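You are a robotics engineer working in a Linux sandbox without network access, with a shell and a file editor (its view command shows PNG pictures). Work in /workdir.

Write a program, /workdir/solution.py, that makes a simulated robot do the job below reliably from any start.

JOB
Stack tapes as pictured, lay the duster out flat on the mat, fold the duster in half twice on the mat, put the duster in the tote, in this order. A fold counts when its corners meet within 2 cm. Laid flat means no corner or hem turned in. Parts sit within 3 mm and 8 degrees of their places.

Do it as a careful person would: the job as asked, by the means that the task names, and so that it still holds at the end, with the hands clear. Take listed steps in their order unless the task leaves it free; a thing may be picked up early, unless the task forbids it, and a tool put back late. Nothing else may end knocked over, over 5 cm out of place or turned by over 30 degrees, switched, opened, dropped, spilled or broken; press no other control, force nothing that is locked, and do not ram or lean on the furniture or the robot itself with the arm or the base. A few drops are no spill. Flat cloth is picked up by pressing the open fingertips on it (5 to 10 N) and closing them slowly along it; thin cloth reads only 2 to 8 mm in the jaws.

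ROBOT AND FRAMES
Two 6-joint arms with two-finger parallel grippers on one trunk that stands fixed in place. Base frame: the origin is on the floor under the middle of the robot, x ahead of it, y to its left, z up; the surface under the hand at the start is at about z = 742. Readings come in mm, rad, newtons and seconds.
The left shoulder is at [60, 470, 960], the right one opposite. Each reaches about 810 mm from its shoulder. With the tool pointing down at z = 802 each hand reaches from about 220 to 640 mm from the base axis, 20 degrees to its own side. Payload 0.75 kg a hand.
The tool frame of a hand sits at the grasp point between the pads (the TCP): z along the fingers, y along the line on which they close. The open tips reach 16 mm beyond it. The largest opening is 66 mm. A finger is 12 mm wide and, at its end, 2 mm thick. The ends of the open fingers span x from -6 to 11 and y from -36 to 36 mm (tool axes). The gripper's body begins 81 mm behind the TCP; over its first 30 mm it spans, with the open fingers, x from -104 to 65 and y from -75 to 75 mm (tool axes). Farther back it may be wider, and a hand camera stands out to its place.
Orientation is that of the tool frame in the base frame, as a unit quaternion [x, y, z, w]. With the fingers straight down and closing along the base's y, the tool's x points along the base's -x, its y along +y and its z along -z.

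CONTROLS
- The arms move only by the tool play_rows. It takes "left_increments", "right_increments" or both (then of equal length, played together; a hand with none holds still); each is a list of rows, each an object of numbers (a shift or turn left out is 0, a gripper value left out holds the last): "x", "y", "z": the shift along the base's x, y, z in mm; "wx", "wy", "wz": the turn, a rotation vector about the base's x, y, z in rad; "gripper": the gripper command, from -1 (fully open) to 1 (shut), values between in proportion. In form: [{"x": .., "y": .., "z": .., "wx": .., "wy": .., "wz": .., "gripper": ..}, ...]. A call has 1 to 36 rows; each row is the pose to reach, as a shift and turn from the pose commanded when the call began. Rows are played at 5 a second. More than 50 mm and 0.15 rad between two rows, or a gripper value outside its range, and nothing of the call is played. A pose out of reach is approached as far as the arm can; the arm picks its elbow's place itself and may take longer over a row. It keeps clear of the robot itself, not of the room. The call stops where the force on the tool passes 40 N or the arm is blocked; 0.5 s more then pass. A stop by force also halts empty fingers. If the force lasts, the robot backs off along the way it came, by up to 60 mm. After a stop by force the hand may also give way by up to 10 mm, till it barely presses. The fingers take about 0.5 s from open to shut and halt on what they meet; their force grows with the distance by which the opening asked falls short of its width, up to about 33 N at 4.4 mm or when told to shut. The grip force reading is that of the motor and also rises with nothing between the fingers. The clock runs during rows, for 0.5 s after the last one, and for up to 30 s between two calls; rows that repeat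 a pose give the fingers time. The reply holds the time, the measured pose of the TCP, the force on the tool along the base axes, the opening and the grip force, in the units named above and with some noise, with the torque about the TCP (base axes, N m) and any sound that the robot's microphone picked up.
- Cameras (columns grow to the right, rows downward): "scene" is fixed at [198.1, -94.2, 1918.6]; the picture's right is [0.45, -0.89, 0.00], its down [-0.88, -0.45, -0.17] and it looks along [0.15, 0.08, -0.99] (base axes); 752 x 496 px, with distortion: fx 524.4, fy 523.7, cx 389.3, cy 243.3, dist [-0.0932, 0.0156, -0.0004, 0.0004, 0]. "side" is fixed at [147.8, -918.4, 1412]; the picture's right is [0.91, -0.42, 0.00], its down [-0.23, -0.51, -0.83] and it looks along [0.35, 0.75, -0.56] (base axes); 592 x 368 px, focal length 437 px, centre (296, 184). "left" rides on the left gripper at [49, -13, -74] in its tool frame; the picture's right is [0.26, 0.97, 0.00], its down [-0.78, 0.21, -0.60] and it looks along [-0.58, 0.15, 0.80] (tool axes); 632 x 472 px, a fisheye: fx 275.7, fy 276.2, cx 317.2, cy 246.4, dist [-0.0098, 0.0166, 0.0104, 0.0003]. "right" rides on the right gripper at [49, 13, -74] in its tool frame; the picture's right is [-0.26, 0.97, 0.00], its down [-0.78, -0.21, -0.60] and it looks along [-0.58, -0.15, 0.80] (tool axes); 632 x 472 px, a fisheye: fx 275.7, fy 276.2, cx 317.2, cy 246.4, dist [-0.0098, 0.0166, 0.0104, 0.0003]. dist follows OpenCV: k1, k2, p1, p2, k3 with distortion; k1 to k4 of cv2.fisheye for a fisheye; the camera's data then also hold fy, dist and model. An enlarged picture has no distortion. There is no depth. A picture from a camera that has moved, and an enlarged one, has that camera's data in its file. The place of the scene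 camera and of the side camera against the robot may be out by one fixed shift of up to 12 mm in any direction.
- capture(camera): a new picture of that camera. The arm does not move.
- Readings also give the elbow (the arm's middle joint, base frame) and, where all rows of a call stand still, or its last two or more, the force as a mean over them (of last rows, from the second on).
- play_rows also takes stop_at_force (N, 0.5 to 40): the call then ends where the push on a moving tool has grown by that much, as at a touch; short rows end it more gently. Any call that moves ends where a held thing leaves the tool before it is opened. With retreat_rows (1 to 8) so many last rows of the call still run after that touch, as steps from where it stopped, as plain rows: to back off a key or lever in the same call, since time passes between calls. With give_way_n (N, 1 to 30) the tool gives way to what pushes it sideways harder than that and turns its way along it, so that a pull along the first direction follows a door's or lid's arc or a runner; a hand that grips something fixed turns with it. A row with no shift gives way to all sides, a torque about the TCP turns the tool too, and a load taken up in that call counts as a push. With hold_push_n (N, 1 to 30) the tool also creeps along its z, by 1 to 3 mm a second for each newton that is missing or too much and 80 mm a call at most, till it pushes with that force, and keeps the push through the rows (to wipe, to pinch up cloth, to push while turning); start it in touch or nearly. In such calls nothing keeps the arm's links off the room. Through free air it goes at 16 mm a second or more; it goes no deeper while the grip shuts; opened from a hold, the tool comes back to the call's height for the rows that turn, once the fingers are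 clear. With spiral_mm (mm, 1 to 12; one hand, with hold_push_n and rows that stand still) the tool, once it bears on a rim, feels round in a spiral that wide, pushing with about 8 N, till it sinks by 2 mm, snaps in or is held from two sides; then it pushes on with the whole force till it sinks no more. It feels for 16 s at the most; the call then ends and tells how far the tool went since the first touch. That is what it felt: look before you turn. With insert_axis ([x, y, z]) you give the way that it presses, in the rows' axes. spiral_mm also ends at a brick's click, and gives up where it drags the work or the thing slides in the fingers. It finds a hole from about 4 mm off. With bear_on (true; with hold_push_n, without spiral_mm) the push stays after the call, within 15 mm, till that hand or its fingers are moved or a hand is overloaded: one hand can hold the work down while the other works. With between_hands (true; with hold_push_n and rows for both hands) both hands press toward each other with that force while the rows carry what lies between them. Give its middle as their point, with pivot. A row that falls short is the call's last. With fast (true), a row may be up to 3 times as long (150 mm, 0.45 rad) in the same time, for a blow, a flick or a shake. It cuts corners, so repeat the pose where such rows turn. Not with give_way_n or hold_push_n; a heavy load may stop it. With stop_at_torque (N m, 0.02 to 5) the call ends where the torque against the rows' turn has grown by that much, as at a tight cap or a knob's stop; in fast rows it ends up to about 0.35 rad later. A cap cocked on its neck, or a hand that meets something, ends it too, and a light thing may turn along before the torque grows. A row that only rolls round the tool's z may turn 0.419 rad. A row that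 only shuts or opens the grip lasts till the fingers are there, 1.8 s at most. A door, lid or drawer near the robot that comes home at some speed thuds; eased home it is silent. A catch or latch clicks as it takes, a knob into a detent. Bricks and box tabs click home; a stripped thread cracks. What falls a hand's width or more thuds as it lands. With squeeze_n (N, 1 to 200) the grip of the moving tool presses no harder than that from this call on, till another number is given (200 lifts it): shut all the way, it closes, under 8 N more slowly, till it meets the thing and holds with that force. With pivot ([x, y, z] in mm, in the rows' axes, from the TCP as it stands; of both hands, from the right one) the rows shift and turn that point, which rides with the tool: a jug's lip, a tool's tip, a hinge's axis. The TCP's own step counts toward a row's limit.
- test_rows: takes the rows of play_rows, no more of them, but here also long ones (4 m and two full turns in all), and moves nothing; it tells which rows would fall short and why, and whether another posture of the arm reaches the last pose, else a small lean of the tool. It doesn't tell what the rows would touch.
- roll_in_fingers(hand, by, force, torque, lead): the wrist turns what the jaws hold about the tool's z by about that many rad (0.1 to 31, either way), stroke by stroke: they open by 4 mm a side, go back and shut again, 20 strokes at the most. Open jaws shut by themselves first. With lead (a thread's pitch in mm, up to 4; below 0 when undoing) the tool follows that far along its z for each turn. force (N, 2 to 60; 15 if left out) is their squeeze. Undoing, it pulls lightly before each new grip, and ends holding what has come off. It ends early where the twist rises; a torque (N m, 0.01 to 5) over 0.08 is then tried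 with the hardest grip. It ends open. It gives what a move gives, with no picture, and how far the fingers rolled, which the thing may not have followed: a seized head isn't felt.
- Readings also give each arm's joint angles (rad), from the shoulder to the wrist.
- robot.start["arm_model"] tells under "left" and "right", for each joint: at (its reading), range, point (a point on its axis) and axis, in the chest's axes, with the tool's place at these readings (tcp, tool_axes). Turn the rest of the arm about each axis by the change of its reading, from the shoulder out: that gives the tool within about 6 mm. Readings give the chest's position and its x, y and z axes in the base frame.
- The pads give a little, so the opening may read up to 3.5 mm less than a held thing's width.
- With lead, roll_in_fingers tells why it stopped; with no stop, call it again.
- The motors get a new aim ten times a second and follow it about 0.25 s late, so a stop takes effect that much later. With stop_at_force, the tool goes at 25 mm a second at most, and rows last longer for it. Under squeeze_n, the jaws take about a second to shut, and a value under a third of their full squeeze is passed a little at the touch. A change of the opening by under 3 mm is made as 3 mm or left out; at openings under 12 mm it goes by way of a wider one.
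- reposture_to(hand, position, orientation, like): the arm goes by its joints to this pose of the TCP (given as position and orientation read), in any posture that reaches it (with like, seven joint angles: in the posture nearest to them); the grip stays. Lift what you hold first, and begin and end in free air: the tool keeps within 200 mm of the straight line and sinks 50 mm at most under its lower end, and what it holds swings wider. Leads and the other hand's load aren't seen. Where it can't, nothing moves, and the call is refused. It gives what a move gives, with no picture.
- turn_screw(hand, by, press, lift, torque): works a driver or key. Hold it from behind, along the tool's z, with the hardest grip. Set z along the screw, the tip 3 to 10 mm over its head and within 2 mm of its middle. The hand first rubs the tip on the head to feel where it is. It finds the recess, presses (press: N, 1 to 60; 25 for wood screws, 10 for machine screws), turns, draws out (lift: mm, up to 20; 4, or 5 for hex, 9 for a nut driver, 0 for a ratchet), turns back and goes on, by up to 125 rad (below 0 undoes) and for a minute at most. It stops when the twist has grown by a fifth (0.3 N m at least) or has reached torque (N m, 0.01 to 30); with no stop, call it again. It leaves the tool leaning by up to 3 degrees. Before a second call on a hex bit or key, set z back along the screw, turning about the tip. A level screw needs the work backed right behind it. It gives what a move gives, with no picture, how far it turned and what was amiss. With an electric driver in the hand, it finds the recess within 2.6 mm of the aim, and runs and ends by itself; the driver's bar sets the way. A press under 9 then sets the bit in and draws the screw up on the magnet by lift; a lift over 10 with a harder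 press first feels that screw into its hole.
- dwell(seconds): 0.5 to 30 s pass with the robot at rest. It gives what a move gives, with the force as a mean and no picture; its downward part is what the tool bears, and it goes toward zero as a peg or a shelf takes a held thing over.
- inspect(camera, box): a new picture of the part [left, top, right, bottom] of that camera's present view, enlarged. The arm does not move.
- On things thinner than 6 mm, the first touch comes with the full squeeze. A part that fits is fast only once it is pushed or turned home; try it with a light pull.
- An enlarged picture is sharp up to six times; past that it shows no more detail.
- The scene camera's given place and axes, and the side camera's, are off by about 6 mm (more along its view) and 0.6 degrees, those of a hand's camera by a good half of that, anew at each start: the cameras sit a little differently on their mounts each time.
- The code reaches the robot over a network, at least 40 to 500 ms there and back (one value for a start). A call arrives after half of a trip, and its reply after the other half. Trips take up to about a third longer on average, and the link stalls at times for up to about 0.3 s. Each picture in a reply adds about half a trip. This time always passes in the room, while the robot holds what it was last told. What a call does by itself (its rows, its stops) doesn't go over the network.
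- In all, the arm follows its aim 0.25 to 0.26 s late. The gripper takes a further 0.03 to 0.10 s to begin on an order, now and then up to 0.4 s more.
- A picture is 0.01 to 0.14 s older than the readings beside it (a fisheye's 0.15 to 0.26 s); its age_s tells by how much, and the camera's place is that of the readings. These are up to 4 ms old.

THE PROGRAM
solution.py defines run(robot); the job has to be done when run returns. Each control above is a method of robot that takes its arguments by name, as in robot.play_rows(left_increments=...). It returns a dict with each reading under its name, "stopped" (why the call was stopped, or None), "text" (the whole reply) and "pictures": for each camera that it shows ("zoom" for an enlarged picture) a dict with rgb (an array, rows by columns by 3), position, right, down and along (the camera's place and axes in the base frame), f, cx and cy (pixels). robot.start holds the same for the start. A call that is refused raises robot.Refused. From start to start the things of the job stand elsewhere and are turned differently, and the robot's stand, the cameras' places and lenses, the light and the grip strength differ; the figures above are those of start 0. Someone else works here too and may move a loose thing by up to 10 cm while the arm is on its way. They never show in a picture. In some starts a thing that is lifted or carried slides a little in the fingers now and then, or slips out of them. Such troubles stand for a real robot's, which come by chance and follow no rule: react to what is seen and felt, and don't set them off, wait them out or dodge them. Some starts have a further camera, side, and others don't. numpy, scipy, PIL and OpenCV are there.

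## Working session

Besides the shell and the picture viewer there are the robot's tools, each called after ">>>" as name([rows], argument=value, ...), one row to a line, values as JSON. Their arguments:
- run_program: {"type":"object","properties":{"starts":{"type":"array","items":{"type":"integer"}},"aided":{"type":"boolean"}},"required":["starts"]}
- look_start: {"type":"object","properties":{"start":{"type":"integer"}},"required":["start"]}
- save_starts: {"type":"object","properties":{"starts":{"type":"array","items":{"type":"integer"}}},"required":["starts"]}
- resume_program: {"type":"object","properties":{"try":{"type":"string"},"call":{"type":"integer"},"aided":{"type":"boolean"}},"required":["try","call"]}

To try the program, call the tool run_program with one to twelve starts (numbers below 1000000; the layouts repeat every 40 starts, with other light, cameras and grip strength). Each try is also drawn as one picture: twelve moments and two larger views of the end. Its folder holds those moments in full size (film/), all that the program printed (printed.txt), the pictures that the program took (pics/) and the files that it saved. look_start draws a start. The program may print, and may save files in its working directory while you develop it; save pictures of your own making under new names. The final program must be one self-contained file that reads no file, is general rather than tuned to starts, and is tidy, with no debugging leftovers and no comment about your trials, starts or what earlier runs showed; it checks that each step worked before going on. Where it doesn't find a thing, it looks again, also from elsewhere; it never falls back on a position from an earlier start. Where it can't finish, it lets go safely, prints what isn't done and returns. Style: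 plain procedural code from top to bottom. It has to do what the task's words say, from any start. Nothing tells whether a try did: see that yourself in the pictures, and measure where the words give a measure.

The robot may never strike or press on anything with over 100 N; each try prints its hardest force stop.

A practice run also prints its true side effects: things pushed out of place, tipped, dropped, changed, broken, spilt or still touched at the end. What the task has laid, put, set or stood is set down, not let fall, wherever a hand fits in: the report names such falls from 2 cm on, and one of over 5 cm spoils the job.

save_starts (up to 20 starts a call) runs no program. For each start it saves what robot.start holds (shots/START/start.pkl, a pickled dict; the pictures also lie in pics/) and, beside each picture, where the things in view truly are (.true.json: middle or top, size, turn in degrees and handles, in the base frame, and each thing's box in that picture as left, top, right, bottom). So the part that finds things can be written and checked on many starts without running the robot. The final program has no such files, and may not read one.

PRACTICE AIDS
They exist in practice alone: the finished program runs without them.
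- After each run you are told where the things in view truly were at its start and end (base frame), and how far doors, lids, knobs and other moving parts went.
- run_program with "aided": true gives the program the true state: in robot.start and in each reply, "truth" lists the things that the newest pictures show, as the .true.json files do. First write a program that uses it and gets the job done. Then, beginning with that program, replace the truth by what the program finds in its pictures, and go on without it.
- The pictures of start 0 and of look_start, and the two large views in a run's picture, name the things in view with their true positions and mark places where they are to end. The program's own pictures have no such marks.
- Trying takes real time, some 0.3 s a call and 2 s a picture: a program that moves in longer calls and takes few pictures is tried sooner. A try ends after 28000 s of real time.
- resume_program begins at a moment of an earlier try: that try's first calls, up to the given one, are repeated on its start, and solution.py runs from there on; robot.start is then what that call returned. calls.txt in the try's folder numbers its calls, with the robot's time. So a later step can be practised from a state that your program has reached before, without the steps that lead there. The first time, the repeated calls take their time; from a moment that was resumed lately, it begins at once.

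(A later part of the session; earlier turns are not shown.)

```bash
cd /workdir && cat src/f_cloth.py src/g_grip.py
```

```text
# ---------------------------------------------------------------- seeing the duster

def yellowness(colours):
    red, green, blue = np.moveaxis(colours, -1, 0)
    return (np.minimum(red, 1.15 * green) - blue) / (np.maximum(red, green) + 20) * (green > 0.5 * red)


def cloth_outline(pic, middle, half, z=MAT_Z + 2, least_area=6000):
    """The outline of the largest yellow patch, anticlockwise with a point every mm, or None."""
    colours, origin = plan_view(pic, middle, half, z, 1.0)
    mask = (smooth(yellowness(colours), 0.8) > 0.3).astype(np.uint8)
    mask = cv2.morphologyEx(mask, cv2.MORPH_OPEN, np.ones((3, 3), np.uint8))
    contours = cv2.findContours(mask, cv2.RETR_EXTERNAL, cv2.CHAIN_APPROX_NONE)[0]
    if not contours or max(map(cv2.contourArea, contours)) < least_area:
        return None
    points = max(contours, key=cv2.contourArea)[:, 0, ::-1] + origin
    if cv2.contourArea(points.astype(np.float32), True) < 0:
        points = points[::-1]
    points = gaussian_filter1d(points, 1.2, axis=0, mode="wrap")
    closed = np.vstack([points, points[:1]])
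    run = np.r_[0, np.cumsum(norm(np.diff(closed, axis=0)))]
    return np.column_stack([np.interp(np.arange(0, run[-1], 1.0), run, closed[:, i]) for i in (0, 1)])


def see_duster(idle=HANDS):
    """Take the idle hands out of the view; a close picture of the duster and its outline."""
    park(idle)
    for camera in ("scene", "scene", "left", "right"):
        rough = cloth_outline(look(camera), on_mat(0, 60), (280, 600))
        if rough is None:
            continue
        middle = (rough.min(0) + rough.max(0)) / 2
        radius = norm(rough - middle).max() + 25
        pic = look_closely(at(middle, MAT_Z), radius)
        outline = cloth_outline(pic, middle, radius)
        if outline is not None:
            log_cloth(pic, outline)  # DEV
            return pic, outline
    raise Unfinished("the duster was not found")


def openness(outline):
    """The share of the whole duster's area that the outline holds."""
    return cv2.contourArea(outline.astype(np.float32)) / DUSTER_SIDE ** 2


def angles_along(outline, span):
    """The inner angle at each point of the outline, between the points span mm before and after it."""
    before, after = np.roll(outline, span, 0) - outline, np.roll(outline, -span, 0) - outline
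    return (bearing(before.T) - bearing(after.T)) % (2 * np.pi)


def hem_likeness(pic, outline):
    """How much each point of the outline looks like a bare hem, from 0 to 1.

    Unlike most folds a hem runs straight, has no shading along its rim and cuts the twill at 45 degrees."""
    inward = across(unit(np.roll(outline, -6, 0) - np.roll(outline, 6, 0)).T).T
    places = outline[:, None] + np.arange(2, 21)[:, None] * inward[:, None]
    pixels = project(pic, np.insert(places.reshape(-1, 2), 2, MAT_Z + 2, axis=1)).reshape(places.shape)
    strip = np.log(np.nan_to_num(sample(pic["rgb"][..., :2].sum(2, dtype=float), pixels)) + 5)
    shading = np.ptp(gaussian_filter1d(strip[:, :9], 6, axis=0, mode="wrap"), axis=1)
    ripple = (smooth(strip, 1) - smooth(strip, 3))[:, 1:]
    ripple /= np.sqrt(smooth(ripple ** 2, 4) + 0.005 ** 2)
    run, depth = np.indices(ripple.shape)
    waves = [np.exp(2j * np.pi * (run + slope * depth) / TWILL_PITCH) for slope in (-1, 1)]
    twill = np.max([abs(gaussian_filter1d((ripple * wave).mean(1), 13, mode="wrap")) for wave in waves], axis=0)
    bend = angles_along(outline, 10) - np.pi
    return gaussian_filter1d(np.exp(-(shading / 0.065) ** 2 - (bend / 0.35) ** 2) * np.minimum(twill / 0.16, 1), 5, mode="wrap")


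def stretch(outline, first, last):
    """The part of the outline from one index to another."""
    return np.roll(outline, -first, 0)[:(last - first) % len(outline) + 1]


def bulge(points):
    """How far points stray from the line between the first and the last."""
    return abs((points - points[0]) @ across(unit(points[-1] - points[0]))).max()


def fit_box(outline):
    """The corners, anticlockwise, where the four main sides of a roughly oblong outline meet."""
    corners = cv2.boxPoints(cv2.minAreaRect(outline.astype(np.float32))).astype(float)
    corners = corners if cv2.contourArea(corners.astype(np.float32), True) > 0 else corners[::-1]
    for _ in range(2):
        ends = [norm(outline - corner).argmin() for corner in corners]
        lines = []
        for first, last in zip(ends, np.roll(ends, -1)):
            side = stretch(outline, first, last)
            side = side[len(side) // 7:len(side) - len(side) // 7]
            if len(side) < 20:
                return corners
            lines.append(cv2.fitLine(side.astype(np.float32), cv2.DIST_HUBER, 0, 0.01, 0.01).reshape(2, 2))
        for k in range(4):
            (way, point), (next_way, next_point) = lines[k - 1], lines[k]
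            if abs(across(next_way) @ way) > 0.5:
                corners[k] = point + way * (across(next_way) @ (next_point - point)) / (across(next_way) @ way)
    return corners


def depths_in(outline, corners):
    """How deep each point of the outline lies within the polygon with these corners."""
    return np.array([cv2.pointPolygonTest(corners.astype(np.float32), (float(x), float(y)), True) for x, y in outline])


def box_misfit(outline, corners):
    """How far the outline stays from each corner, and how far it strays from the sides."""
    return np.array([norm(outline - corner).min() for corner in corners]), abs(depths_in(outline, corners)).max()


def from_mat(points):
    """Places in the mat's own axes."""
    middle, yaw = state["mat"]
    return (np.asarray(points)[..., :2] - middle) @ np.array([heading(yaw), across(heading(yaw))]).T


def sides_of(corners):
    return norm(np.roll(corners, -1, 0) - corners)


def overhang(points):
    """How far points lie outside the mat."""
    return (abs(from_mat(points)) - MAT_HALF).max()


def lies_flat(outline, tolerance):
    """Whether the outline is the whole square on the mat, with every corner out."""
    corners = fit_box(outline)
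    gaps, stray = box_misfit(outline, corners)
    note('flat? open %.3f' % openness(outline), 'sides', sides_of(corners), 'gaps', gaps, 'stray %.1f' % stray, 'at', from_mat(corners).round().tolist())  # DEV
    return (openness(outline) > 0.98 - tolerance / 600 and sides_of(corners).min() > DUSTER_SIDE - 4 - 0.6 * tolerance
            and max(*gaps, stray) < tolerance and overhang(corners) < tolerance + 2)


def weave_at(pic, corner, axes, reach, z):
    """The cloth's fine speckle round a corner, a pixel a mm along two axes from -reach to 50 + reach."""
    steps = np.arange(-reach, 50 + reach, 0.5)
    places = corner + steps[:, None, None] * axes[0] + steps[None, :, None] * axes[1]
    pixels = project(pic, np.insert(places.reshape(-1, 2), 2, z, axis=1)).reshape(places.shape).astype(np.float32)
    colours = cv2.remap(pic["rgb"].astype(np.float32), pixels, None, cv2.INTER_LINEAR)
    shade = smooth(np.log(colours[..., :2].sum(2) + 5), 1.0)[::2, ::2]
    cloth = cv2.erode((yellowness(colours)[::2, ::2] > 0.3).astype(np.float32), np.ones((5, 5), np.uint8))
    return np.clip(shade - smooth(shade * cloth, 2.2) / np.maximum(smooth(cloth, 2.2), 1e-3), -0.03, 0.03) * cloth


def inward_axes(corners, index):
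    """The directions of the two sides that leave a box's corner, at right angles."""
    first = unit(unit(corners[(index + 1) % 4] - corners[index]) - across(unit(corners[index - 1] - corners[index])))
    return np.array([first, across(first)])


def note_weave(outline):
    """Note the speckle at the flat duster's corners, by which they are known when they lie on other layers."""
    corners = fit_box(outline)
    weaves = [weave_at(look_closely(at(corners[i] + 25 * inward_axes(corners, i).sum(0), MAT_Z), 65), corners[i], inward_axes(corners, i), 0, MAT_Z + 2)
              for i in np.argsort(from_mat(corners)[:, 0])]
    state["weave"] = dict(near=weaves[:2], far=weaves[2:])


def top_corner(outline, towards, hem, z):
    """Where the top layer has a corner of the flat duster's near or far hem, at the outline's corner that lies towards a bearing.

    Returns that place with its height over the layer, which a curled tip has; or None."""
    corners, reach = fit_box(outline), 36
    index = np.argmax(corners @ heading(towards))
    corner, axes = corners[index], inward_axes(corners, index)
    pic = look_closely(at(corner + 25 * axes.sum(0), MAT_Z), 75)
    matches = []
    for angle in np.radians(np.arange(-15, 16, 3)):
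        turned = axes @ np.array([heading(angle), across(heading(angle))])
        view = weave_at(pic, corner, turned, reach, z)
        for weave in state["weave"][hem] + [weave.T.copy() for weave in state["weave"][hem]]:
            score = cv2.matchTemplate(view[10:, 10:], weave[10:, 10:], cv2.TM_CCORR_NORMED)
            row, column = np.unravel_index(score.argmax(), score.shape)
            tip_score = cv2.matchTemplate(view[row:row + 28, column:column + 28], weave[4:24, 4:24], cv2.TM_CCORR_NORMED)
            matches.append((score.max(), tip_score.max(), corner + np.array([row - reach, column - reach]) @ turned))
    score, tip_score, place = max(matches, key=lambda match: match[0])
    keep_pic('p_top', pic, corner=corner, axes=axes, weave=state['weave'], hem=hem); note('top corner', hem, 'score %.2f fine %.2f' % (score, tip_score), from_mat(place), 'box', from_mat(corner))  # DEV
    if score < 0.29:
        return None
    return at(place, 0) if tip_score > 0.3 else at(place + 3 * axes.sum(0), 13)
# ---------------------------------------------------------------- taking hold of the duster

def parting_lean(span):
    """How far two hands lean toward each other so that their bodies keep apart with the fingertips span apart."""
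    return np.interp(span, (120, 240), (0.55, 0))


def keep_apart(left, right):
    """Whether the grippers at these poses leave a gap between them."""
    axis = at(unit((left[0] - right[0])[:2]), 0)
    return ((left[0] + GRIPPER_HULL @ left[1].T) @ axis).min() > ((right[0] + GRIPPER_HULL @ right[1].T) @ axis).max() + 8


def nearest():
    """The least x on the mat at which a hem can be taken, clear of the robot's body and of the mat's rim."""
    return max(-154, BODY_FRONT_X + 100 - state["mat"][0][0])


def spot_at(outline, index, freedom=0.8):
    """A place just inside the outline, the bearing that leads inward there, and how far a grip may turn from it."""
    point, before, after = (outline[(index + step) % len(outline)] for step in (0, -28, 28))
    inward = across(unit(unit(after - point) + unit(point - before)))
    return point + (17 if freedom > 0.6 else 10) * inward, bearing(inward), freedom


def plan_grip(hand, outline, spot, inside=HEM_SPAN / 2 - GRIP_MARGIN, least=0.0):
    """The best way for the hand to take the cloth at a spot: (cost, place, rotation, inward direction), or None.

    The place lies inside mm within the edge, and the hand leans by least or more."""
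    anchor, middle, freedom = spot
    polygon, options = outline.astype(np.float32), []
    for angle in middle + np.linspace(-freedom, freedom, 9):
        way = heading(angle)
        depth = next((d for d in range(40) if cv2.pointPolygonTest(polygon, tuple(anchor - d * way), False) < 0), 40)
        place = anchor + (inside - depth) * way
        yaw = outward(hand, place) + wrap(angle + np.pi / 2 - outward(hand, place), np.pi)
        lean = least_lean(hand, at(place, MAT_Z), yaw, most=0.72, spare=12)
        lean = lean if lean is None else max(lean, least)
        on_table = from_mat(place)[0] > -MAT_HALF[0] - 5
        if lean is not None and on_table and clear_of_body(tip_pose(at(place, MAT_Z), turn(at(-0.08 * across(way), 0)) @ tool(yaw, lean))):
            options.append((lean + 0.4 * abs(angle - middle), place, tool(yaw, lean), way))
    return min(options, key=lambda option: option[0]) if options else None


def holds_cloth(hands):
    return all(0.4 < grip_width(hand) < 20 for hand in hands)


def roll_of(hand):
    """The slope of the line between the two fingertips."""
    return np.arcsin(where(hand)[1][2, 1])


def press(rolls, push, rows=3):
    """Press the fingertips on the cloth at these slopes; returns each hand's slope and height."""
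    paths = {}
    for hand, roll in rolls.items():
        place, rotation = aimed(hand)
        axis = unit(np.cross(rotation[:, 1], UP))
        paths[hand] = [tip_pose(place + rotation @ TIP, turn(np.clip(roll - roll_of(hand), -0.14, 0.14) * axis) @ rotation)] * rows
    play(paths, hold_push_n=push, insert_axis=[0, 0, -1])
    return {hand: np.array([roll_of(hand), tip(hand)[2]]) for hand in rolls}


def bed_fingers(hands, push=7.0):
    """Rock the pressing hands to find the slope at which they sink lowest, where both fingertips bear."""
    rolls = {hand: 0.0 for hand in hands}
    press(rolls, push, 7)
    for _ in range(2):
        up, down = (press({hand: rolls[hand] + rock for hand in hands}, push) for rock in (0.065, -0.065))
        shifts = {hand: (up[hand][0] + down[hand][0]) / 2 - (up[hand][1] - down[hand][1]) / grip_width(hand) - rolls[hand] for hand in hands}
        rolls = {hand: rolls[hand] + np.clip(shifts[hand], -0.07, 0.07) for hand in hands}
        note('bed', {h: (np.degrees([up[h][0], down[h][0], rolls[h]]).round(1).tolist(), round(float(up[h][1]), 2), round(float(down[h][1]), 2)) for h in hands})  # DEV
        if max(map(abs, shifts.values())) < 0.04:
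            break
    for _ in range(3):
        press(rolls, push)
        if max(abs(roll_of(hand) - rolls[hand]) for hand in hands) < 0.01:
            break


def hover(grips, opening):
    """Bring the fingertips over their places (hand: (xy, rotation))."""
    routes = {}
    for hand, (xy, rotation) in grips.items():
        above = at(xy - 90 * rotation[:2, 2], MAT_Z + 150)
        routes[hand] = [leaning(hand, above, rotation), leaning(hand, at(xy, MAT_Z + 60), rotation)]
    return move(routes, rest=1, widths={hand: opening for hand in grips})


def touch_down(grips):
    """Lower the fingertips onto their places (hand: (xy, rotation)) and bed them; tells whether they got there."""
    for height in (32, 15, 1):
        for hand in grips:
            trust_reading(hand)
        if not move({hand: [tip_pose(at(xy, MAT_Z + height), rotation)] for hand, (xy, rotation) in grips.items()}, step=12):
            return False
    for hand in grips: show(hand, 'near %s' % (tip(hand) - at(grips[hand][0], MAT_Z)))  # DEV
    bed_fingers(grips)
    return True


def shut_and_lift(hands):
    """Shut the fingers and raise the hands clear; tells whether every hand has the cloth."""
    set_grip({hand: 0.0 for hand in hands}, 1)
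    move({hand: [leaning(hand, aimed(hand)[0] + aimed(hand)[1] @ TIP + 45 * UP, aimed(hand)[1])] for hand in hands}, step=12, rest=1)
    for hand in hands:
        trust_reading(hand)
        show(hand, 'lifted')  # DEV
    return holds_cloth(hands)


def pinch_up(hands):
    """Close the pressing fingers slowly, which gathers the top layer, and lift."""
    for _ in range(4):
        start = max(map(grip_width, hands)) - 4
        openings = np.linspace(max(start, 12), 12, max(1, round((start - 7) / 5)))
        if play({hand: [aimed(hand)] * len(openings) for hand in hands}, {hand: openings for hand in hands}):
            break
        play({hand: [aimed(hand)] * 4 for hand in hands}, hold_push_n=7, insert_axis=[0, 0, -1])
    for hand in hands: show(hand, 'pinched')  # DEV
    return shut_and_lift(hands)


def outer_finger(hand, way):
    """The tip of the finger that lies against the direction way."""
    closing = where(hand)[1][:, 1]
    return tip(hand) - np.sign(closing[:2] @ way) * grip_width(hand) / 2 * closing


def scissor(ways, travels, steps):
    """Press with each hand's finger that lies against its direction and move it by the hand's travel.

    Each step gives the share of that travel, the opening and the roll that lifts the other finger."""
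    starts = {hand: (outer_finger(hand, way), where(hand)[1]) for hand, way in ways.items()}
    trace = {hand: [] for hand in ways}  # DEV
    for share, opening, roll in steps:
        paths = {}
        for hand, way in ways.items():
            start, rotation = starts[hand]
            rolled = turn(at(-roll * across(way), 0)) @ rotation
            finger = at(start[:2] + share * travels[hand], outer_finger(hand, way)[2])
            paths[hand] = [leaning(hand, finger + np.sign(rolled[:2, 1] @ way) * opening / 2 * rolled[:, 1], rolled)] * 3
        play(paths, {hand: opening for hand in ways}, hold_push_n=4, insert_axis=[0, 0, -1])
        for hand, way in ways.items(): d = outer_finger(hand, way) - starts[hand][0]; e = d[:2] - share * travels[hand]; trace[hand].append('%.0f/%.0f/%.0f' % (e @ way, e @ across(way), d[2]))  # DEV
    note('swept', {h: ' '.join(t) for h, t in trace.items()})  # DEV


def sweep_up(inward, span=HEM_SPAN):
    """While one finger pins the cloth, the other sweeps up every layer of its edge (hand: direction into the cloth); then lift."""
    scissor(inward, {hand: (span - 8) * way for hand, way in inward.items()}, line((0, span, 0), (1, 12, 0.12), 6))
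    return shut_and_lift(inward)


def take(plans, sweep=None):
    """Carry out planned grips (hand: plan), by a pinch or by a sweep that wide; tells whether every hand has the cloth."""
    grips = {hand: plan[1:3] for hand, plan in plans.items()}
    note('take', {h: (from_mat(p[1]).round().tolist(), round(float(np.degrees(bearing(p[3])))), round(float(norm(tilt_of(p[2]))), 2)) for h, p in plans.items()}, sweep)  # DEV
    held = (hover(grips, sweep or HEM_SPAN) and touch_down(grips)
            and (sweep_up({hand: plan[3] for hand, plan in plans.items()}, sweep) if sweep else pinch_up(plans)))
    state["missed"] = [] if held else state["missed"] + [plan[1] for plan in plans.values()]
    return held


def shifted(hand, by, height):
    """The hand's pose with the fingertips moved by a plane vector and set to a height over the mat."""
    place, rotation = aimed(hand)
    return tip_pose(at((place + rotation @ TIP)[:2] + by, MAT_Z + height), rotation)


def slide(goals):
    """Draw the top layer along under the pressing fingertips until they are at goals (hand: xy)."""
    for _ in range(4):
        rest = {hand: goal - tip(hand)[:2] for hand, goal in goals.items()}
        longest = max(map(norm, rest.values()))
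        if longest < 2:
            break
        shares = np.minimum(np.arange(1, longest / 6 + 2) * 6 / longest, 1)
        if not play({hand: [shifted(hand, share * rest[hand], tip(hand)[2] - MAT_Z) for share in shares] for hand in goals},
                    hold_push_n=DEV.get('push', 3), insert_axis=[0, 0, -1]):
            break


def come_down(grips, ways, level):
    """Bring the shut fingertips down on places (hand: (xy, rotation)) at this level, aslant along ways; tells whether they got there."""
    for height, lead in ((50, 7), (24, 7), (13, 7), (2, 0)):
        over = {hand: (xy - lead * unit(ways[hand]), rotation) for hand, (xy, rotation) in grips.items()}
        if not (hover(over, 0) if height == 50 else move({hand: [tip_pose(at(xy, level + height), rotation)] for hand, (xy, rotation) in over.items()}, 8)):
            return False
        for hand in grips:
            trust_reading(hand, height > 20)
    return True
def pat(grips, draws, goals, level=MAT_Z):
    """Flatten the cloth at places (hand: (xy, rotation)) with shut fingers, then draw these spots to goals.

    The fingertips first go on by draws (hand: plane vector), so that a curled edge trails behind them."""
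    if not come_down(grips, draws, level):
        return
    play({hand: [aimed(hand)] * 3 for hand in grips}, hold_push_n=DEV.get('push', 3), insert_axis=[0, 0, -1])
    landed = {hand: tip(hand)[:2] - grips[hand][0] for hand in grips}
    z0 = {hand: round(tip(hand)[2] - MAT_Z, 1) for hand in grips}  # DEV
    slide({hand: grips[hand][0] + landed[hand] + draws[hand] for hand in grips})
    z1 = {hand: round(tip(hand)[2] - MAT_Z, 1) for hand in grips}  # DEV
    for hand in grips: snap(hand, 'pat', (190, 110, 450, 310)) if DEV.get('patpics') else 0  # DEV
    slide({hand: goals[hand] + landed[hand] for hand in grips})
    for hand in grips: note('patted', hand, 'landed', landed[hand], 'miss', tip(hand)[:2] - goals[hand] - landed[hand], 'z', z0[hand], z1[hand], round(tip(hand)[2] - MAT_Z, 1))  # DEV
    move({hand: [shifted(hand, 0, 50)] for hand in grips}, 15)


def hand_yaw(hand):
    """The hand's yaw, counted from its arm's bearing so that it tells how far the wrist is wound."""
    place, rotation = aimed(hand)
    return outward(hand, place) + wrap(yaw_of(rotation) - outward(hand, place))


def carry(routes, yaws, step=25.0, rest=0):
    """Take the fingertips through points (hand: list), turning the hands evenly to yaws; tells whether they still hold."""
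    poses = {}
    for hand, points in routes.items():
        start = hand_yaw(hand)
        poses[hand] = []
        for index, point in enumerate(points):
            twist = np.clip(start + (index + 1) / len(points) * (yaws[hand] - start) - outward(hand, point), -2.6, 2.6)
            gap = (routes.get(OTHER[hand], points)[index] - point)[:2]
            rotation = tool(outward(hand, point) + twist, parting_lean(norm(gap)) * (len(routes) > 1), bearing(gap))
            poses[hand].append(leaning(hand, point, rotation))
    move(poses, step, rest)
    return holds_cloth(routes)


def release(hands=HANDS):
    """Open the fingers slowly and draw the hands back, up and apart."""
    openings = np.linspace(14, 30, 3)
    play({hand: [aimed(hand)] * len(openings) for hand in hands}, {hand: openings for hand in hands})
    routes = {}
    for hand in hands:
        place, rotation = aimed(hand)
        point = place + rotation @ TIP
        away = 45 * unit((point - tip(OTHER[hand]))[:2]) * (len(hands) > 1)
        routes[hand] = [leaning(hand, point + 60 * UP, rotation), leaning(hand, point + at(away - 70 * rotation[:2, 2], 130), rotation)]
    move(routes, 20)


def give_up(hands=HANDS):
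    """Set down whatever the hands still hold and let go of it."""
    note('GIVE UP', {h: grip_width(h) for h in hands})  # DEV
    holding = [hand for hand in hands if 0.3 < grip_width(hand) < 20 and tip(hand)[2] > MAT_Z + 15]
    empty = [hand for hand in hands if hand not in holding]
    if empty:
        release(empty)
    if holding:
        park(empty)
        middle = np.mean([tip(hand) for hand in holding], axis=0)
        shift = at((on_mat(nearest() + 80, 0)[0], 0) - middle[:2], 0) * (middle[2] > MAT_Z + 100)
        carry({hand: [tip(hand) + shift, at(tip(hand) + shift, MAT_Z + 18)] for hand in holding}, {hand: hand_yaw(hand) for hand in holding})
        release(holding)
```

```bash
cd /workdir && cat src/h_spread.py
```

```text
# ---------------------------------------------------------------- laying the duster flat

def hem_spot(outline, index):
    return spot_at(outline, index, 0.45)


def first_plan(hand, outline, merit, least, spot=hem_spot, top_only=False):
    """The hand's grip at the best point of the outline that it reaches and whose merit passes least, or None."""
    for place in state["missed"]:
        merit = merit - 0.4 * (norm(outline - place) < 35)
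    for index in 5 * np.argsort(-merit[::5]):
        if merit[index] < least:
            break
        plan = plan_grip(hand, outline, spot(outline, index), HEM_SPAN / 2 + (5 if top_only else -GRIP_MARGIN))
        if plan:
            note('choose', hand, 'merit %.2f of %.2f' % (merit[index], merit.max()))  # DEV
            return plan
    return None


def loose_end(hand, outline, hems, top_only=False):
    """A grip on a bare hem beside a corner, or else at the end that sticks out most; or None."""
    square = np.exp(-((angles_along(outline, 16) - 1.65) / 0.4) ** 2)
    corner = square * np.sqrt(np.roll(hems, 20) * np.roll(hems, -20))
    beside = np.max([np.roll(corner, sense * step) for sense in (-1, 1) for step in range(INSET - 6, INSET + 3)], axis=0)
    out = norm(outline - outline.mean(0))
    return (first_plan(hand, outline, np.sqrt(hems * beside) * (0.5 + out / 400), 0.3, top_only=top_only)
            or first_plan(hand, outline, out / 200 + 0.25 * square, -1, spot_at, top_only))


def top_of_stack(outline, corner):
    """The left hand's grip on the top layer beside a corner where the duster's own corners lie stacked; or None."""
    return first_plan("left", outline, -abs(norm(outline - corner) - INSET), -8, top_only=True)
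def fetch(plan):
    """The right hand draws the duster to where the left one reaches it."""
    if not take({"right": plan}):
        return give_up(["right"])
    goal = at((on_mat(nearest() + 55, 0)[0], 90), MAT_Z + 10)
    carry({"right": [tip("right") + 160 * UP, goal + 160 * UP, goal]}, {"right": outward("right", goal)})
    release(["right"])


def trail_left(yaw):
    """The left hand hangs the duster up and trails it down leftward, which lays its lowest part bare."""
    start = at((on_mat(nearest() + 60, 0)[0], max(-140, on_mat(0, -185)[1])), MAT_Z + 420)
    end = at(start[:2] + (0, 550), MAT_Z + 22)
    top = at(tip("left")[:2] + 0.45 * (start - tip("left"))[:2], MAT_Z + 460)
    if not carry({"left": line(tip("left"), top, 4) + line(top, start, 4)}, {"left": yaw}, 35, 5):
        return False
    bend = start + (0, 130, -45)
    return carry({"left": line(start, bend, 2) + line(bend, end, 6)}, {"left": yaw}, 25, 1)


def open_out(plan):
    """Hold the duster by two hems and trail it down doubled askew, which lays a whole hem bare."""
    state["bunched"] = False
    if not take({"left": plan}):
        return give_up(["left"])
    yaws = sorted((0.0, -2.7), key=lambda yaw: abs(yaw - hand_yaw("left"))) + [-1.3]
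    for yaw, least in zip(yaws, (0.45, 0.35, 0.15)):
        if not trail_left(yaw):
            return give_up(["left"])
        DEV['tag'] = 'T%.1f' % yaw  # DEV
        pic, outline = see_duster(["right"])
        DEV['tag'] = ''  # DEV
        apart = norm(outline - tip("left")[:2])
        note('tail %.0f' % apart.max())  # DEV
        if apart.max() < 0.9 * DUSTER_SIDE:
            state["bunched"] = True
            break
        merit = hem_likeness(pic, outline) * np.interp(apart, (180, 250, 350, 410), (0, 1, 1, 0.35))
        second = first_plan("right", outline, merit, least)
        if second and take({"right": second}):
            return spread(False, True)
        if second:
            give_up(["right"])
            park(["right"])
    release(["left"])


def pull(hand):
    """The force across the arm's plane, where the joints' friction hardly shows."""
    force = np.array(state["reading"].get(hand + "_mean force", state["reading"][hand + "_wrist_force"]))
    return -SIDE[hand] * force[:2] @ across(heading(outward(hand, tip(hand))))


def carry_both(stops, span, yaws, step=25.0, rest=0):
    """Take the hands, span apart across the mat, through stops (x and y on the mat, height)."""
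    return carry({hand: [at(on_mat(x, y + SIDE[hand] * span / 2), MAT_Z + height) for x, y, height in stops] for hand in HANDS},
                 yaws, step, rest)


def farthest(y, span, height):
    """How far ahead on the mat both hands get, span apart about y; no farther than it takes to trail the duster down."""
    for x in range(205, 100, -10):
        points = {hand: at(on_mat(x, y + SIDE[hand] * span / 2), MAT_Z + height) for hand in HANDS}
        if all(in_reach(hand, reaching(hand, point), 4) for hand, point in points.items()):
            break
    return x


def spread(by_hem, away):
    """Lift the duster with both hands, draw it taut and trail it down over the mat, toward the robot or away from it."""
    held = (tip("left") - tip("right"))[:2]
    middle, span = (tip("left") + tip("right"))[:2] / 2, norm(held) - 6
    swing = wrap(state["mat"][1] + np.pi / 2 - bearing(held))
    yaws = {hand: hand_yaw(hand) + swing for hand in HANDS}
    free = DUSTER_SIDE - 20
    side = np.clip(-state["mat"][0][1], -12, 12) if by_hem and span > WIDE_HOLD - 12 else max(25, 20 - state["mat"][0][1])
    high = on_mat(-60, side)
    routes = {hand: [at(middle + share ** 2 * (high - middle) + SIDE[hand] * span / 2 * heading(bearing(held) + swing * share ** 2),
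                        MAT_Z + (free + 30) * min(1, 1.3 * share)) for share in np.linspace(0.15, 1, 7)] for hand in HANDS}
    if not carry(routes, yaws, 30, 3):
        return give_up()
    while span < 1.45 * DUSTER_SIDE and pull("left") + pull("right") < 2.5 and holds_cloth(HANDS):
        note('  span', round(span), round(norm(tip('left') - tip('right')), 1), 'pull %.1f %.1f' % (pull('left'), pull('right')), grip_width('left'), grip_width('right'))  # DEV
        span += 9
        carry_both([(-60, side, free + 30)], span, yaws, 30, 2)
    span = norm(tip("left") - tip("right")) - 3
    note('taut', round(span), 'away', away, 'swing %.2f' % swing, 'pull %.1f %.1f' % (pull('left'), pull('right')))  # DEV
    near = nearest() + TAB
    if away:
        end = near + min(DUSTER_SIDE, DUSTER_SIDE ** 2 / (span + INSET)) - 2 * TAB
        approach = [(-222, side, free + 30), (-222, side, end - near - 10)]
        trail = [(-120, side, end - near - 35), (end - 25, side, 32)]
    else:
        end, far = near, farthest(side, span, free + 30)
        approach = [(far, side, free + 30), (far - 10, side, free + 8)]
        trail = [(far - 120, side, free - 25), (end + 25, side, 32)]
    if not carry_both(approach, span, yaws, 25, 3):
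        return give_up()
    for hand in HANDS:
        trust_reading(hand, 0.5)
    carry_both(trail, span, yaws, 22)
    for hand in HANDS:
        trust_reading(hand)
    carry_both([(end, side, 14)], span, yaws, 12, 1)
    for hand in HANDS: show(hand, 'down %s' % from_mat(tip(hand)))  # DEV
    release()


def hem_grips(outline, hems, least):
    """Grips for both hands on one straight hem, least mm or more apart along it; or None."""
    count, options, plans = len(outline), [], {}
    flaws = 1.5 * np.maximum(abs(angles_along(outline, INSET + 6) - np.pi), 0.3) ** 2 - 0.3 * hems
    for place in state["missed"]:
        flaws += 0.25 * (norm(outline - place) < 16)
    for first in range(0, count, 5):
        for last in np.arange(first + least, first + 280, 5) % count:
            hem = stretch(outline, first, last)
            length, likeness = norm(hem[-1] - hem[0]), stretch(hems, first, last).mean()
            if 0.9 * len(hem) < length < DUSTER_SIDE - 2 * INSET + 6 and likeness > 0.38 and bulge(hem) < 24:
                facing = across(unit(hem[-1] - hem[0]))[0]
                options.append((length / 200 + likeness + 0.15 * facing - flaws[first] - flaws[last], first, last))
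    for merit, first, last in sorted(options, reverse=True):
        if merit < 1.4:
            break
        lean = round(parting_lean(norm(outline[first] - outline[last])), 1)
        for ends in ((first, last), (last, first)):
            if abs(wrap(bearing(outline[ends[0]] - outline[ends[1]]) - np.pi / 2)) < 1.9:
                for hand, index in zip(HANDS, ends):
                    if (hand, index, lean) not in plans:
                        plans[hand, index, lean] = plan_grip(hand, outline, hem_spot(outline, index), least=lean)
                pair = [plans[hand, index, lean] for hand, index in zip(HANDS, ends)]
                if all(pair) and keep_apart(*(tip_pose(at(plan[1], MAT_Z), plan[2]) for plan in pair)):
                    note('hem merit %.2f of %.2f' % (merit, max(options)[0]), 'length %.0f' % norm(outline[first] - outline[last]), 'like %.2f' % stretch(hems, first, last).mean())  # DEV
                    return dict(zip(HANDS, pair))
    note('no hem', max(options, default=None))  # DEV
    return None


def pat_dent(outline, treated):
    """Pat out the deepest dent of the outline that was not treated twice; tells whether there was one."""
    depths = depths_in(outline, fit_box(outline))
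    depths *= sum((norm(outline - place) < 45 for place in treated), np.zeros(len(outline))) < 2
    index = depths.argmax()
    plans = {hand: plan_grip(hand, outline, spot_at(outline, index, 0.3), 17) for hand in HANDS}
    plans = sorted(((plan, hand) for hand, plan in plans.items() if plan), key=lambda option: option[0][0])
    if depths[index] < 7.5 or not plans:
        return False
    (_, place, rotation, way), hand = plans[0]
    treated.append(outline[index])
    note('PAT', 'pat', hand, outline[index].round().tolist(), 'depth %.1f %.1f' % (depths[index], depths[index]), 'lean %.2f' % norm(tilt_of(rotation)))  # DEV
    pat({hand: (place, rotation)}, {hand: np.clip(2 * depths[index], 12, 26) * way}, {hand: place - 5 * way})
    return True


def near_hem_is_clean(outline):
    """Whether the hem that faces the robot lies whole, straight and where both hands reach it upright."""
    ends = near_end(outline)
    first, last = (norm(outline - ends[hand]).argmin() for hand in HANDS)
    return (max(norm(outline - corner).min() for corner in ends.values()) < 20 and bulge(stretch(outline, first, last)) < 16
            and abs(norm(ends["left"] - ends["right"]) - DUSTER_SIDE) < 22 and abs(hem_yaw(ends)) < 0.4
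            and all(nearest() - 22 < from_mat(corner)[0] < nearest() + 70 for corner in ends.values()))


def lay_flat():
    """Open the duster step by step until it lies flat on the mat; its outline."""
    rounds, spreads, touch_ups, least_hold, patted, respread_last = 0, 0, 0, 170, [], False
    for _ in range(DEV.get('steps', 60)):
        pic, outline = see_duster()
        if time.time() - DEV['t0'] > DEV.get('limit', 1e9): break  # DEV
        slack, stack = min(2.5 * touch_ups, 10), state.pop("stack", None)
        if lies_flat(outline, 9 + slack):
            return outline
        if lies_flat(outline, 30) and len(patted) < 4 and pat_dent(outline, patted):
            continue
        if lies_flat(outline, 12 + slack):
            return outline
        hems, nearly, patted = hem_likeness(pic, outline), openness(outline) > 0.85, []
        respread_last = openness(outline) > 0.8 and not respread_last and near_hem_is_clean(outline)
        if respread_last:
            note('ACTION', 'respread')  # DEV
            touch_ups += nearly
            respread(outline)
            continue
        plans = stack is None and spreads < (5 if nearly else 3) and (hem_grips(outline, hems, WIDE_HOLD) or hem_grips(outline, hems, least_hold))
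        note('ACTION', 'hem' if plans else 'open')  # DEV
        if plans:
            spreads, touch_ups = spreads + 1, touch_ups + nearly
            if take(plans):
                least_hold = WIDE_HOLD
                spread(True, (outline.mean(0) - tip("right")[:2]) @ across((tip("left") - tip("right"))[:2]) > 0)
            else:
                give_up()
            continue
        rounds, spreads, least_hold = rounds + 1, 0, 170
        plan = stack is not None and top_of_stack(outline, stack) or loose_end("left", outline, hems, state["bunched"] or rounds % 4 == 0)
        if plan:
            open_out(plan)
        elif loose_end("right", outline, hems):
            fetch(loose_end("right", outline, hems))
        else:
            break
    raise Unfinished("the duster could not be laid flat")
```

```bash
cd /workdir && cat src/i_fold.py
```

```text
# ---------------------------------------------------------------- folding

def corner_in(pic, guess, out, side, z=MAT_Z + 3):
    """Where a picture shows the corner expected at guess, with edges facing out and side, and how much its tip is cut off; or None."""
    outline = cloth_outline(pic, guess - 15 * (out + side), 70, z, 1000)
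    if outline is None:
        return None
    local = (outline - guess) @ np.array([out, side]).T
    inside = local[local.sum(1).argmax()] - local
    edges = [local[(abs(inside[:, 1 - i] - 14) < 7) & (inside[:, i] < 25), i] for i in (0, 1)]
    if min(map(len, edges)) == 0:
        return None
    around = local[norm(inside) < 50]
    return guess + edges[0].max() * out + edges[1].max() * side, (around.max(0).sum() - around.sum(1).max()) / np.sqrt(2)


def hem_yaw(ends):
    """The bearing across a hem with these ends (hand: place), the left hand's end being on the left."""
    return bearing(ends["left"] - ends["right"]) - np.pi / 2


def see_corners(guesses, sense, tolerance, hands=HANDS):
    """Each hand looks at its corner of a hem that faces along its yaw (sense 1) or against it; the corners, or None."""
    way, corners = heading(hem_yaw(guesses)), dict(guesses)
    for hand in hands:
        pic = look(hand)
        found = corner_in(pic, guesses[hand], sense * way, SIDE[hand] * across(way))
        if tolerance > 30: keep_pic('p_' + hand, pic, guess=guesses[hand], way=way)  # DEV
        note('corner', hand, found and ((found[0] - guesses[hand]) @ np.array([way, across(way)]).T, from_mat(found[0]), round(float(found[1]), 1)))  # DEV
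        if found is None or norm(found[0] - guesses[hand]) > tolerance:
            return None
        corners[hand], state["cut"][hand] = found
    return corners


def hem_rotation(hand, yaw):
    """The hand's rotation on a hem: closing across it, and leaning along it so that the wrists keep apart."""
    return tool(yaw - SIDE[hand] * np.pi / 2, state["hem"]["lean"][hand])


def hem_points(corners, ahead):
    """Where the hands hold a hem with these corners, moved ahead along its yaw."""
    way = heading(hem_yaw(corners))
    return {hand: corners[hand] + ahead * way - SIDE[hand] * state["hem"]["inset"][hand] * across(way) for hand in HANDS}


def hem_at(middle, yaw):
    """The corners of the held hem when it has this middle and yaw."""
    return {hand: middle + SIDE[hand] * state["hem"]["length"] / 2 * across(heading(yaw)) for hand in HANDS}


def held_hem():
    """The middle of the held hem and the bearing across it."""
    tips, insets = {hand: tip(hand)[:2] for hand in HANDS}, state["hem"]["inset"]
    yaw = hem_yaw(tips)
    return (tips["left"] + tips["right"] + (insets["left"] - insets["right"]) * across(heading(yaw))) / 2, yaw


def carry_hem(stops, step=18.0, rest=0):
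    """Take the held hem through stops (corners, ahead, height); tells whether both hands still have it."""
    move({hand: [leaning(hand, at(hem_points(corners, ahead)[hand], MAT_Z + height), hem_rotation(hand, hem_yaw(corners)))
                 for corners, ahead, height in stops] for hand in HANDS}, step, rest)
    return holds_cloth(HANDS)


def take_hem(corners, insets, leans, sweep=None):
    """Pick up the hem between these corners (hand: xy), by a pinch or by a sweep that wide; tells whether both hands have it."""
    hem = state["hem"] = dict(inset=dict(insets), lean=leans, reach={})
    empty, opening = HANDS, sweep or HEM_SPAN

    def grips():
        return {hand: (hem_points(corners, opening / 2 - GRIP_MARGIN)[hand], hem_rotation(hand, hem_yaw(corners))) for hand in empty}

    for _ in range(3):
        corners = hover(grips(), opening) and see_corners(corners, -1, 25, empty)
        if not corners or not touch_down(grips()):
            return False
        corners = see_corners(corners, -1, 7, empty) or corners
        way = heading(hem_yaw(corners))
        hem.setdefault("span", norm(tip("left") - tip("right")))
        for hand in empty:
            hem["inset"][hand] = SIDE[hand] * (corners[hand] - tip(hand)[:2]) @ across(way)
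            hem["reach"][hand] = (tip(hand)[:2] - corners[hand]) @ way + opening / 2
        note('hold', {k: {h: round(float(state['hem'][k][h]), 1) for h in HANDS} for k in ('reach', 'inset')}, round(state['hem']['span']))  # DEV
        if sweep_up({hand: way for hand in empty}, sweep) if sweep else pinch_up(empty):
            hem["length"] = hem["span"] + sum(hem["inset"].values())
            return holds_cloth(HANDS)
        empty = [hand for hand in HANDS if not holds_cloth([hand])]
        if len(empty) == 1:
            move({OTHER[empty[0]]: [shifted(OTHER[empty[0]], 0, 12)]}, 12)
    return False
def see_target(guesses, sense, tab):
    """Hold the hem back from the one with corners near guesses, on which it is to lie, and look at these corners."""
    held = carry_hem([(guesses, -(tab + 75) * sense, 78)], rest=2)
    keep_state('mid'); mark_top() if state['hem']['length'] > 250 else 0  # DEV
    return held and see_corners(guesses, sense, 70)


def lay_on(corners, sense, tab, left_share):
    """Bring the held hem down, tab short of the one with these corners, along its yaw (sense 1) or against it.

    left_share is the weight of the left corner against the right one in lining the hems up."""
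    yaw = hem_yaw(corners)
    middle = corners["right"] + left_share * (corners["left"] - corners["right"])
    corners = hem_at(middle + (0.5 - left_share) * state["hem"]["length"] * across(heading(yaw)), yaw)
    for distance, height in ((tab + 28, 42), (tab + 11, 25), (tab, 15)):
        for hand in HANDS:
            trust_reading(hand)
        carry_hem([(corners, -distance * sense, height)], 12, 1)
    for hand in HANDS: note('low', hand, from_mat(tip(hand)), (tip(hand) - at(hem_points(corners, -tab * sense)[hand], MAT_Z + 15)) @ turn(hem_yaw(corners) * UP), grip_width(hand))  # DEV
    keep_state('low')  # DEV
    return holds_cloth(HANDS)


def near_end(outline):
    """The two corners (hand: xy) of the outline's side that faces the robot."""
    corners = fit_box(outline)
    right, left = sorted(corners[np.argsort(from_mat(corners)[:, 0])[:2]], key=lambda corner: corner[1])
    return dict(left=left, right=right)


def open_hand():
    """The hand on whose side the folded duster's open edges lie: the side to which the mat stands."""
    return "left" if state["mat"][0][1] > 0 else "right"


def fold_place():
    """The middle of the first fold's open hem and the bearing across it: askew, so that both hands reach it steeply."""
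    side = SIDE[open_hand()]
    far_y = side * min(side * on_mat(0, side * (MAT_HALF[1] - 27))[1], 245)
    near = np.array([on_mat(nearest(), 0)[0], far_y - side * DUSTER_SIDE * np.sin(FOLD_SKEW)])
    return near + DUSTER_SIDE / 2 * heading(side * FOLD_SKEW), side * (FOLD_SKEW - np.pi / 2)


def take_near_hem(outline):
    """Pick up the flat duster's near hem, past what is turned in at its corners; tells whether both hands have it."""
    ends = near_end(outline)
    insets = {hand: max(18, 1.4 * norm(outline - ends[hand]).min() + 10) for hand in HANDS}
    return take_hem(ends, insets, dict(left=0.0, right=0.0))
def hang_up(goal, yaw, ahead):
    """Lift the duster by the held hem till it hangs free, ahead of goal along yaw; tells whether the hands still have it."""
    start, start_yaw = held_hem()
    return carry_hem([(hem_at(start + share ** 2 * (goal - start), start_yaw + share ** 2 * (yaw - start_yaw)), ahead * share ** 2,
                       (HANG + 22) * min(1, 0.15 + 1.15 * share)) for share in np.linspace(0.15, 1, 7)], 30, 5)


def carry_by_stages(corners, stages, step, trust):
    """Take the held hem through stages of stops (ahead of corners, height), making up for the arms' lag before each."""
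    for stops in stages:
        for hand in HANDS:
            trust_reading(hand, trust)
        if not carry_hem([(corners, ahead, height) for ahead, height in stops], step, 1):
            return False
    return True


def respread(outline):
    """Hang the nearly flat duster up by its near hem and trail it down again."""
    goal, yaw, far = on_mat(nearest() - 2, np.clip(-state["mat"][0][1], -12, 12)), state["mat"][1], DUSTER_SIDE + 30
    stages = ((far - 10, HANG + 8), (far - 120, HANG - 25), (TAB + 30, 34)), ((TAB + 5, 14),)
    if not (take_near_hem(outline) and hang_up(goal, yaw, far) and carry_by_stages(hem_at(goal, yaw), stages, 20, 0.7)):
        return give_up()
    release()


def trail_lower_half(goal, yaw):
    """Hang the duster up and trail half of it down, its hem's middle aimed at goal; the corners of that hem, or None."""
    half, guesses = DUSTER_SIDE / 2, hem_at(goal, yaw)
    stops = ((-68, HANG + 8), (60, HANG - 28), (95, HANG - 45), (half + 10, HANG - half))
    if not (hang_up(goal, yaw, -80) and carry_by_stages(guesses, [stops], 18, 0.5)):
        return None
    for hand in HANDS:
        trust_reading(hand, 0.5)
    return see_target(guesses, -1, TAB + 10)


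def fold_once(outline):
    """Hang the flat duster up by its near hem, turn it and lay it down doubled over, the crease toward the tote.

    Returns the corners of the lower half."""
    if not take_near_hem(outline):
        return give_up()
    goal, yaw = fold_place()
    for _ in range(3):
        corners = trail_lower_half(goal, yaw)
        if not holds_cloth(HANDS):
            return give_up()
        if corners and max(state["cut"].values()) < 14 and norm(corners["left"] - corners["right"]) > DUSTER_SIDE - 24:
            break
        note('RELAND')  # DEV
    if not corners:
        return give_up()
    yaw = hem_yaw(corners)
    top = hem_at((corners["left"] + corners["right"]) / 2 + DEV.get('shear', 6) * SIDE[open_hand()] * across(heading(yaw)), yaw)
    near = OTHER[open_hand()]
    state["hem"]["lean"][near] = least_lean(near, at(hem_points(top, 10)[near], MAT_Z), yaw - SIDE[near] * np.pi / 2, spare=20) or 0.0
    if not lay_on(top, -1, DEV.get('tab1', TAB + 3), 0.5):
        return give_up()
    f1_report('low')  # DEV
    release()
    return corners


def layer_left_behind(hand, corner, way):
    """Whether the hand's camera still shows cloth on the mat at the corner that it has lifted along way."""
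    pic = look(hand)
    colours, _ = plan_view(pic, corner + 16 * (way - SIDE[hand] * across(way)), 8, MAT_Z + 2, 1.0)
    keep_pic('p_behind', pic, tip=tip(hand), way=way, corner=corner); note('behind %.2f' % (yellowness(colours) > 0.3).mean(), grip_width(hand))  # DEV
    return (yellowness(colours) > 0.3).mean() > 0.3
def draw_nearer(start, yaw):
    """Draw the oblong by its end, which lay at start, until both hands reach over its other end; the corners expected there, or None."""
    for length in range(int(DUSTER_SIDE), 0, -10):
        guesses = hem_at(start + length * heading(yaw), yaw)
        if all(in_reach(hand, tip_pose(at(point, MAT_Z + 15), hem_rotation(hand, yaw)), 15) for hand, point in hem_points(guesses, -45).items()):
            break
    room = min(point[0] - BODY_FRONT_X - 90 for point in hem_points(guesses, 0).values()) / np.cos(yaw)
    back = np.clip(room, 190, DEV.get('back', 250))
    height = np.interp(back, (190, 220, 250), (170, 143, 105))
    note('draw', length, 'back', back)  # DEV
    if not carry_hem([(guesses, (60 - length - back) / 2, 0.7 * height), (guesses, -back, height)], rest=1):
        return None
    held_report('drawn')  # DEV
    for hand in HANDS:
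        trust_reading(hand, 0.5)
    return carry_hem([(guesses, -165, min(145, height + 20))]) and guesses


def fold_again(outline, sweep):
    """Sweep up the oblong's near end and draw it nearer, then turn that end over onto the other; the corners below, or None."""
    first, second, ends = open_hand(), OTHER[open_hand()], near_end(outline)
    if not take_hem(ends, {first: 12, second: 8}, {first: 0.39, second: 0.47}, sweep):
        return give_up()
    keep_state('held'); held_report('held %d' % sweep); snap(first, 'held', (170, 90, 490, 330))  # DEV
    start = (ends["left"] + ends["right"]) / 2
    yaw = bearing(fit_box(outline).mean(0) - start)
    reach = state["hem"]["reach"][first]
    if not carry_hem([(hem_at(start, yaw), reach + 14, 45)], rest=1) or layer_left_behind(first, ends[first], heading(yaw)) or grip_width(first) < 1.3:
        carry_hem([(hem_at(start, yaw), reach - 12, 14)], rest=1)
        return give_up()
    tab = 0.6 * reach + DEV.get('tab', 6)
    guesses = draw_nearer(start, yaw)
    corners = guesses and see_target(guesses, 1, tab)
    aside = DEV.get('aside', 4) * SIDE[first] * across(heading(yaw))
    if not corners or not lay_on({hand: corners[hand] + aside for hand in HANDS}, 1, tab, float(first == "left")):
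        return give_up()
    held_report('low'); f2_report('low'); snap(first, 'low', (170, 90, 490, 330))  # DEV
    release()
    return corners
# ---------------------------------------------------------------- into the tote

def from_compartment(points):
    """Places in the axes of the tote, counted from the middle of its free compartment."""
    way = heading(state["tote"][1])
    return (points - tote_point(COMPARTMENT_X, 0)) @ np.array([way, across(way)]).T


def put_in_tote(outline):
    """Sweep up the folded duster's last crease and trail the duster into the tote over its rim, which combs the hems flat.

    Returns the bearing from that crease into the duster, or None if it was not carried there."""
    ends = near_end(outline)
    yaw = hem_yaw(ends)
    plan = plan_grip("right", outline, ((ends["left"] + ends["right"]) / 2 + 10 * heading(yaw), yaw, 0.05), PLEAT_SPAN / 2 - GRIP_MARGIN)
    if not plan or not take({"right": plan}, PLEAT_SPAN):
        return give_up(["right"])
    keep_state('held'); f2_report('held')  # DEV
    free, start = DUSTER_SIDE / 2 - PLEAT_SPAN + 22, tip("right")[:2]
    lift = [at(start + 25 * heading(yaw), MAT_Z + free - 34), at(start + 50 * heading(yaw), MAT_Z + free + 45)]
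    sense, yaws = np.sign(np.sin(hand_yaw("right") - yaw)), {"right": state["tote"][1]}
    DEV['sense'] = sense  # DEV
    if not (carry({"right": lift}, {"right": hand_yaw("right")}, 20)
            and carry({"right": line(tip("right"), at(tote_point(COMPARTMENT_X, -165 * sense), MAT_Z + free + 45), 5)}, yaws, 20, 3)):
        return give_up(["right"])
    for stops in (((-160, free + 8), (-105, free), (-70, free - 20), (-40, free - 48)), ((-10, 48), (20, 30)), ((38, 14),)):
        trust_reading("right", 0.7)
        carry({"right": [at(tote_point(COMPARTMENT_X, y * sense), TOTE_FLOOR_Z + height) for y, height in stops]}, yaws, 12, 1)
    held = holds_cloth(["right"])
    release(["right"])
    return state["tote"][1] - sense * np.pi / 2 if held else None


def take_from_tote():
    """If the duster lies in the tote or on its rim, lift it back onto the mat."""
    for _ in range(4):
        see_tote()
        outline = see_duster()[1]
        inside = outline[abs(from_compartment(outline)).max(1) < TOTE_HALF[1] - 5]
        if len(inside) < 200:
            return
        place = inside.mean(0)
        if take({"right": (0, place, reaching("right", at(place, MAT_Z - 12))[1], heading(0))}):
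            goal = at(on_mat(nearest() + 70, 30), MAT_Z + 12)
            carry({"right": [tip("right") + 320 * UP, goal + 330 * UP, goal]}, {"right": outward("right", goal)})
        give_up(["right"])
    raise Unfinished("the duster could not be taken back out of the tote")
```

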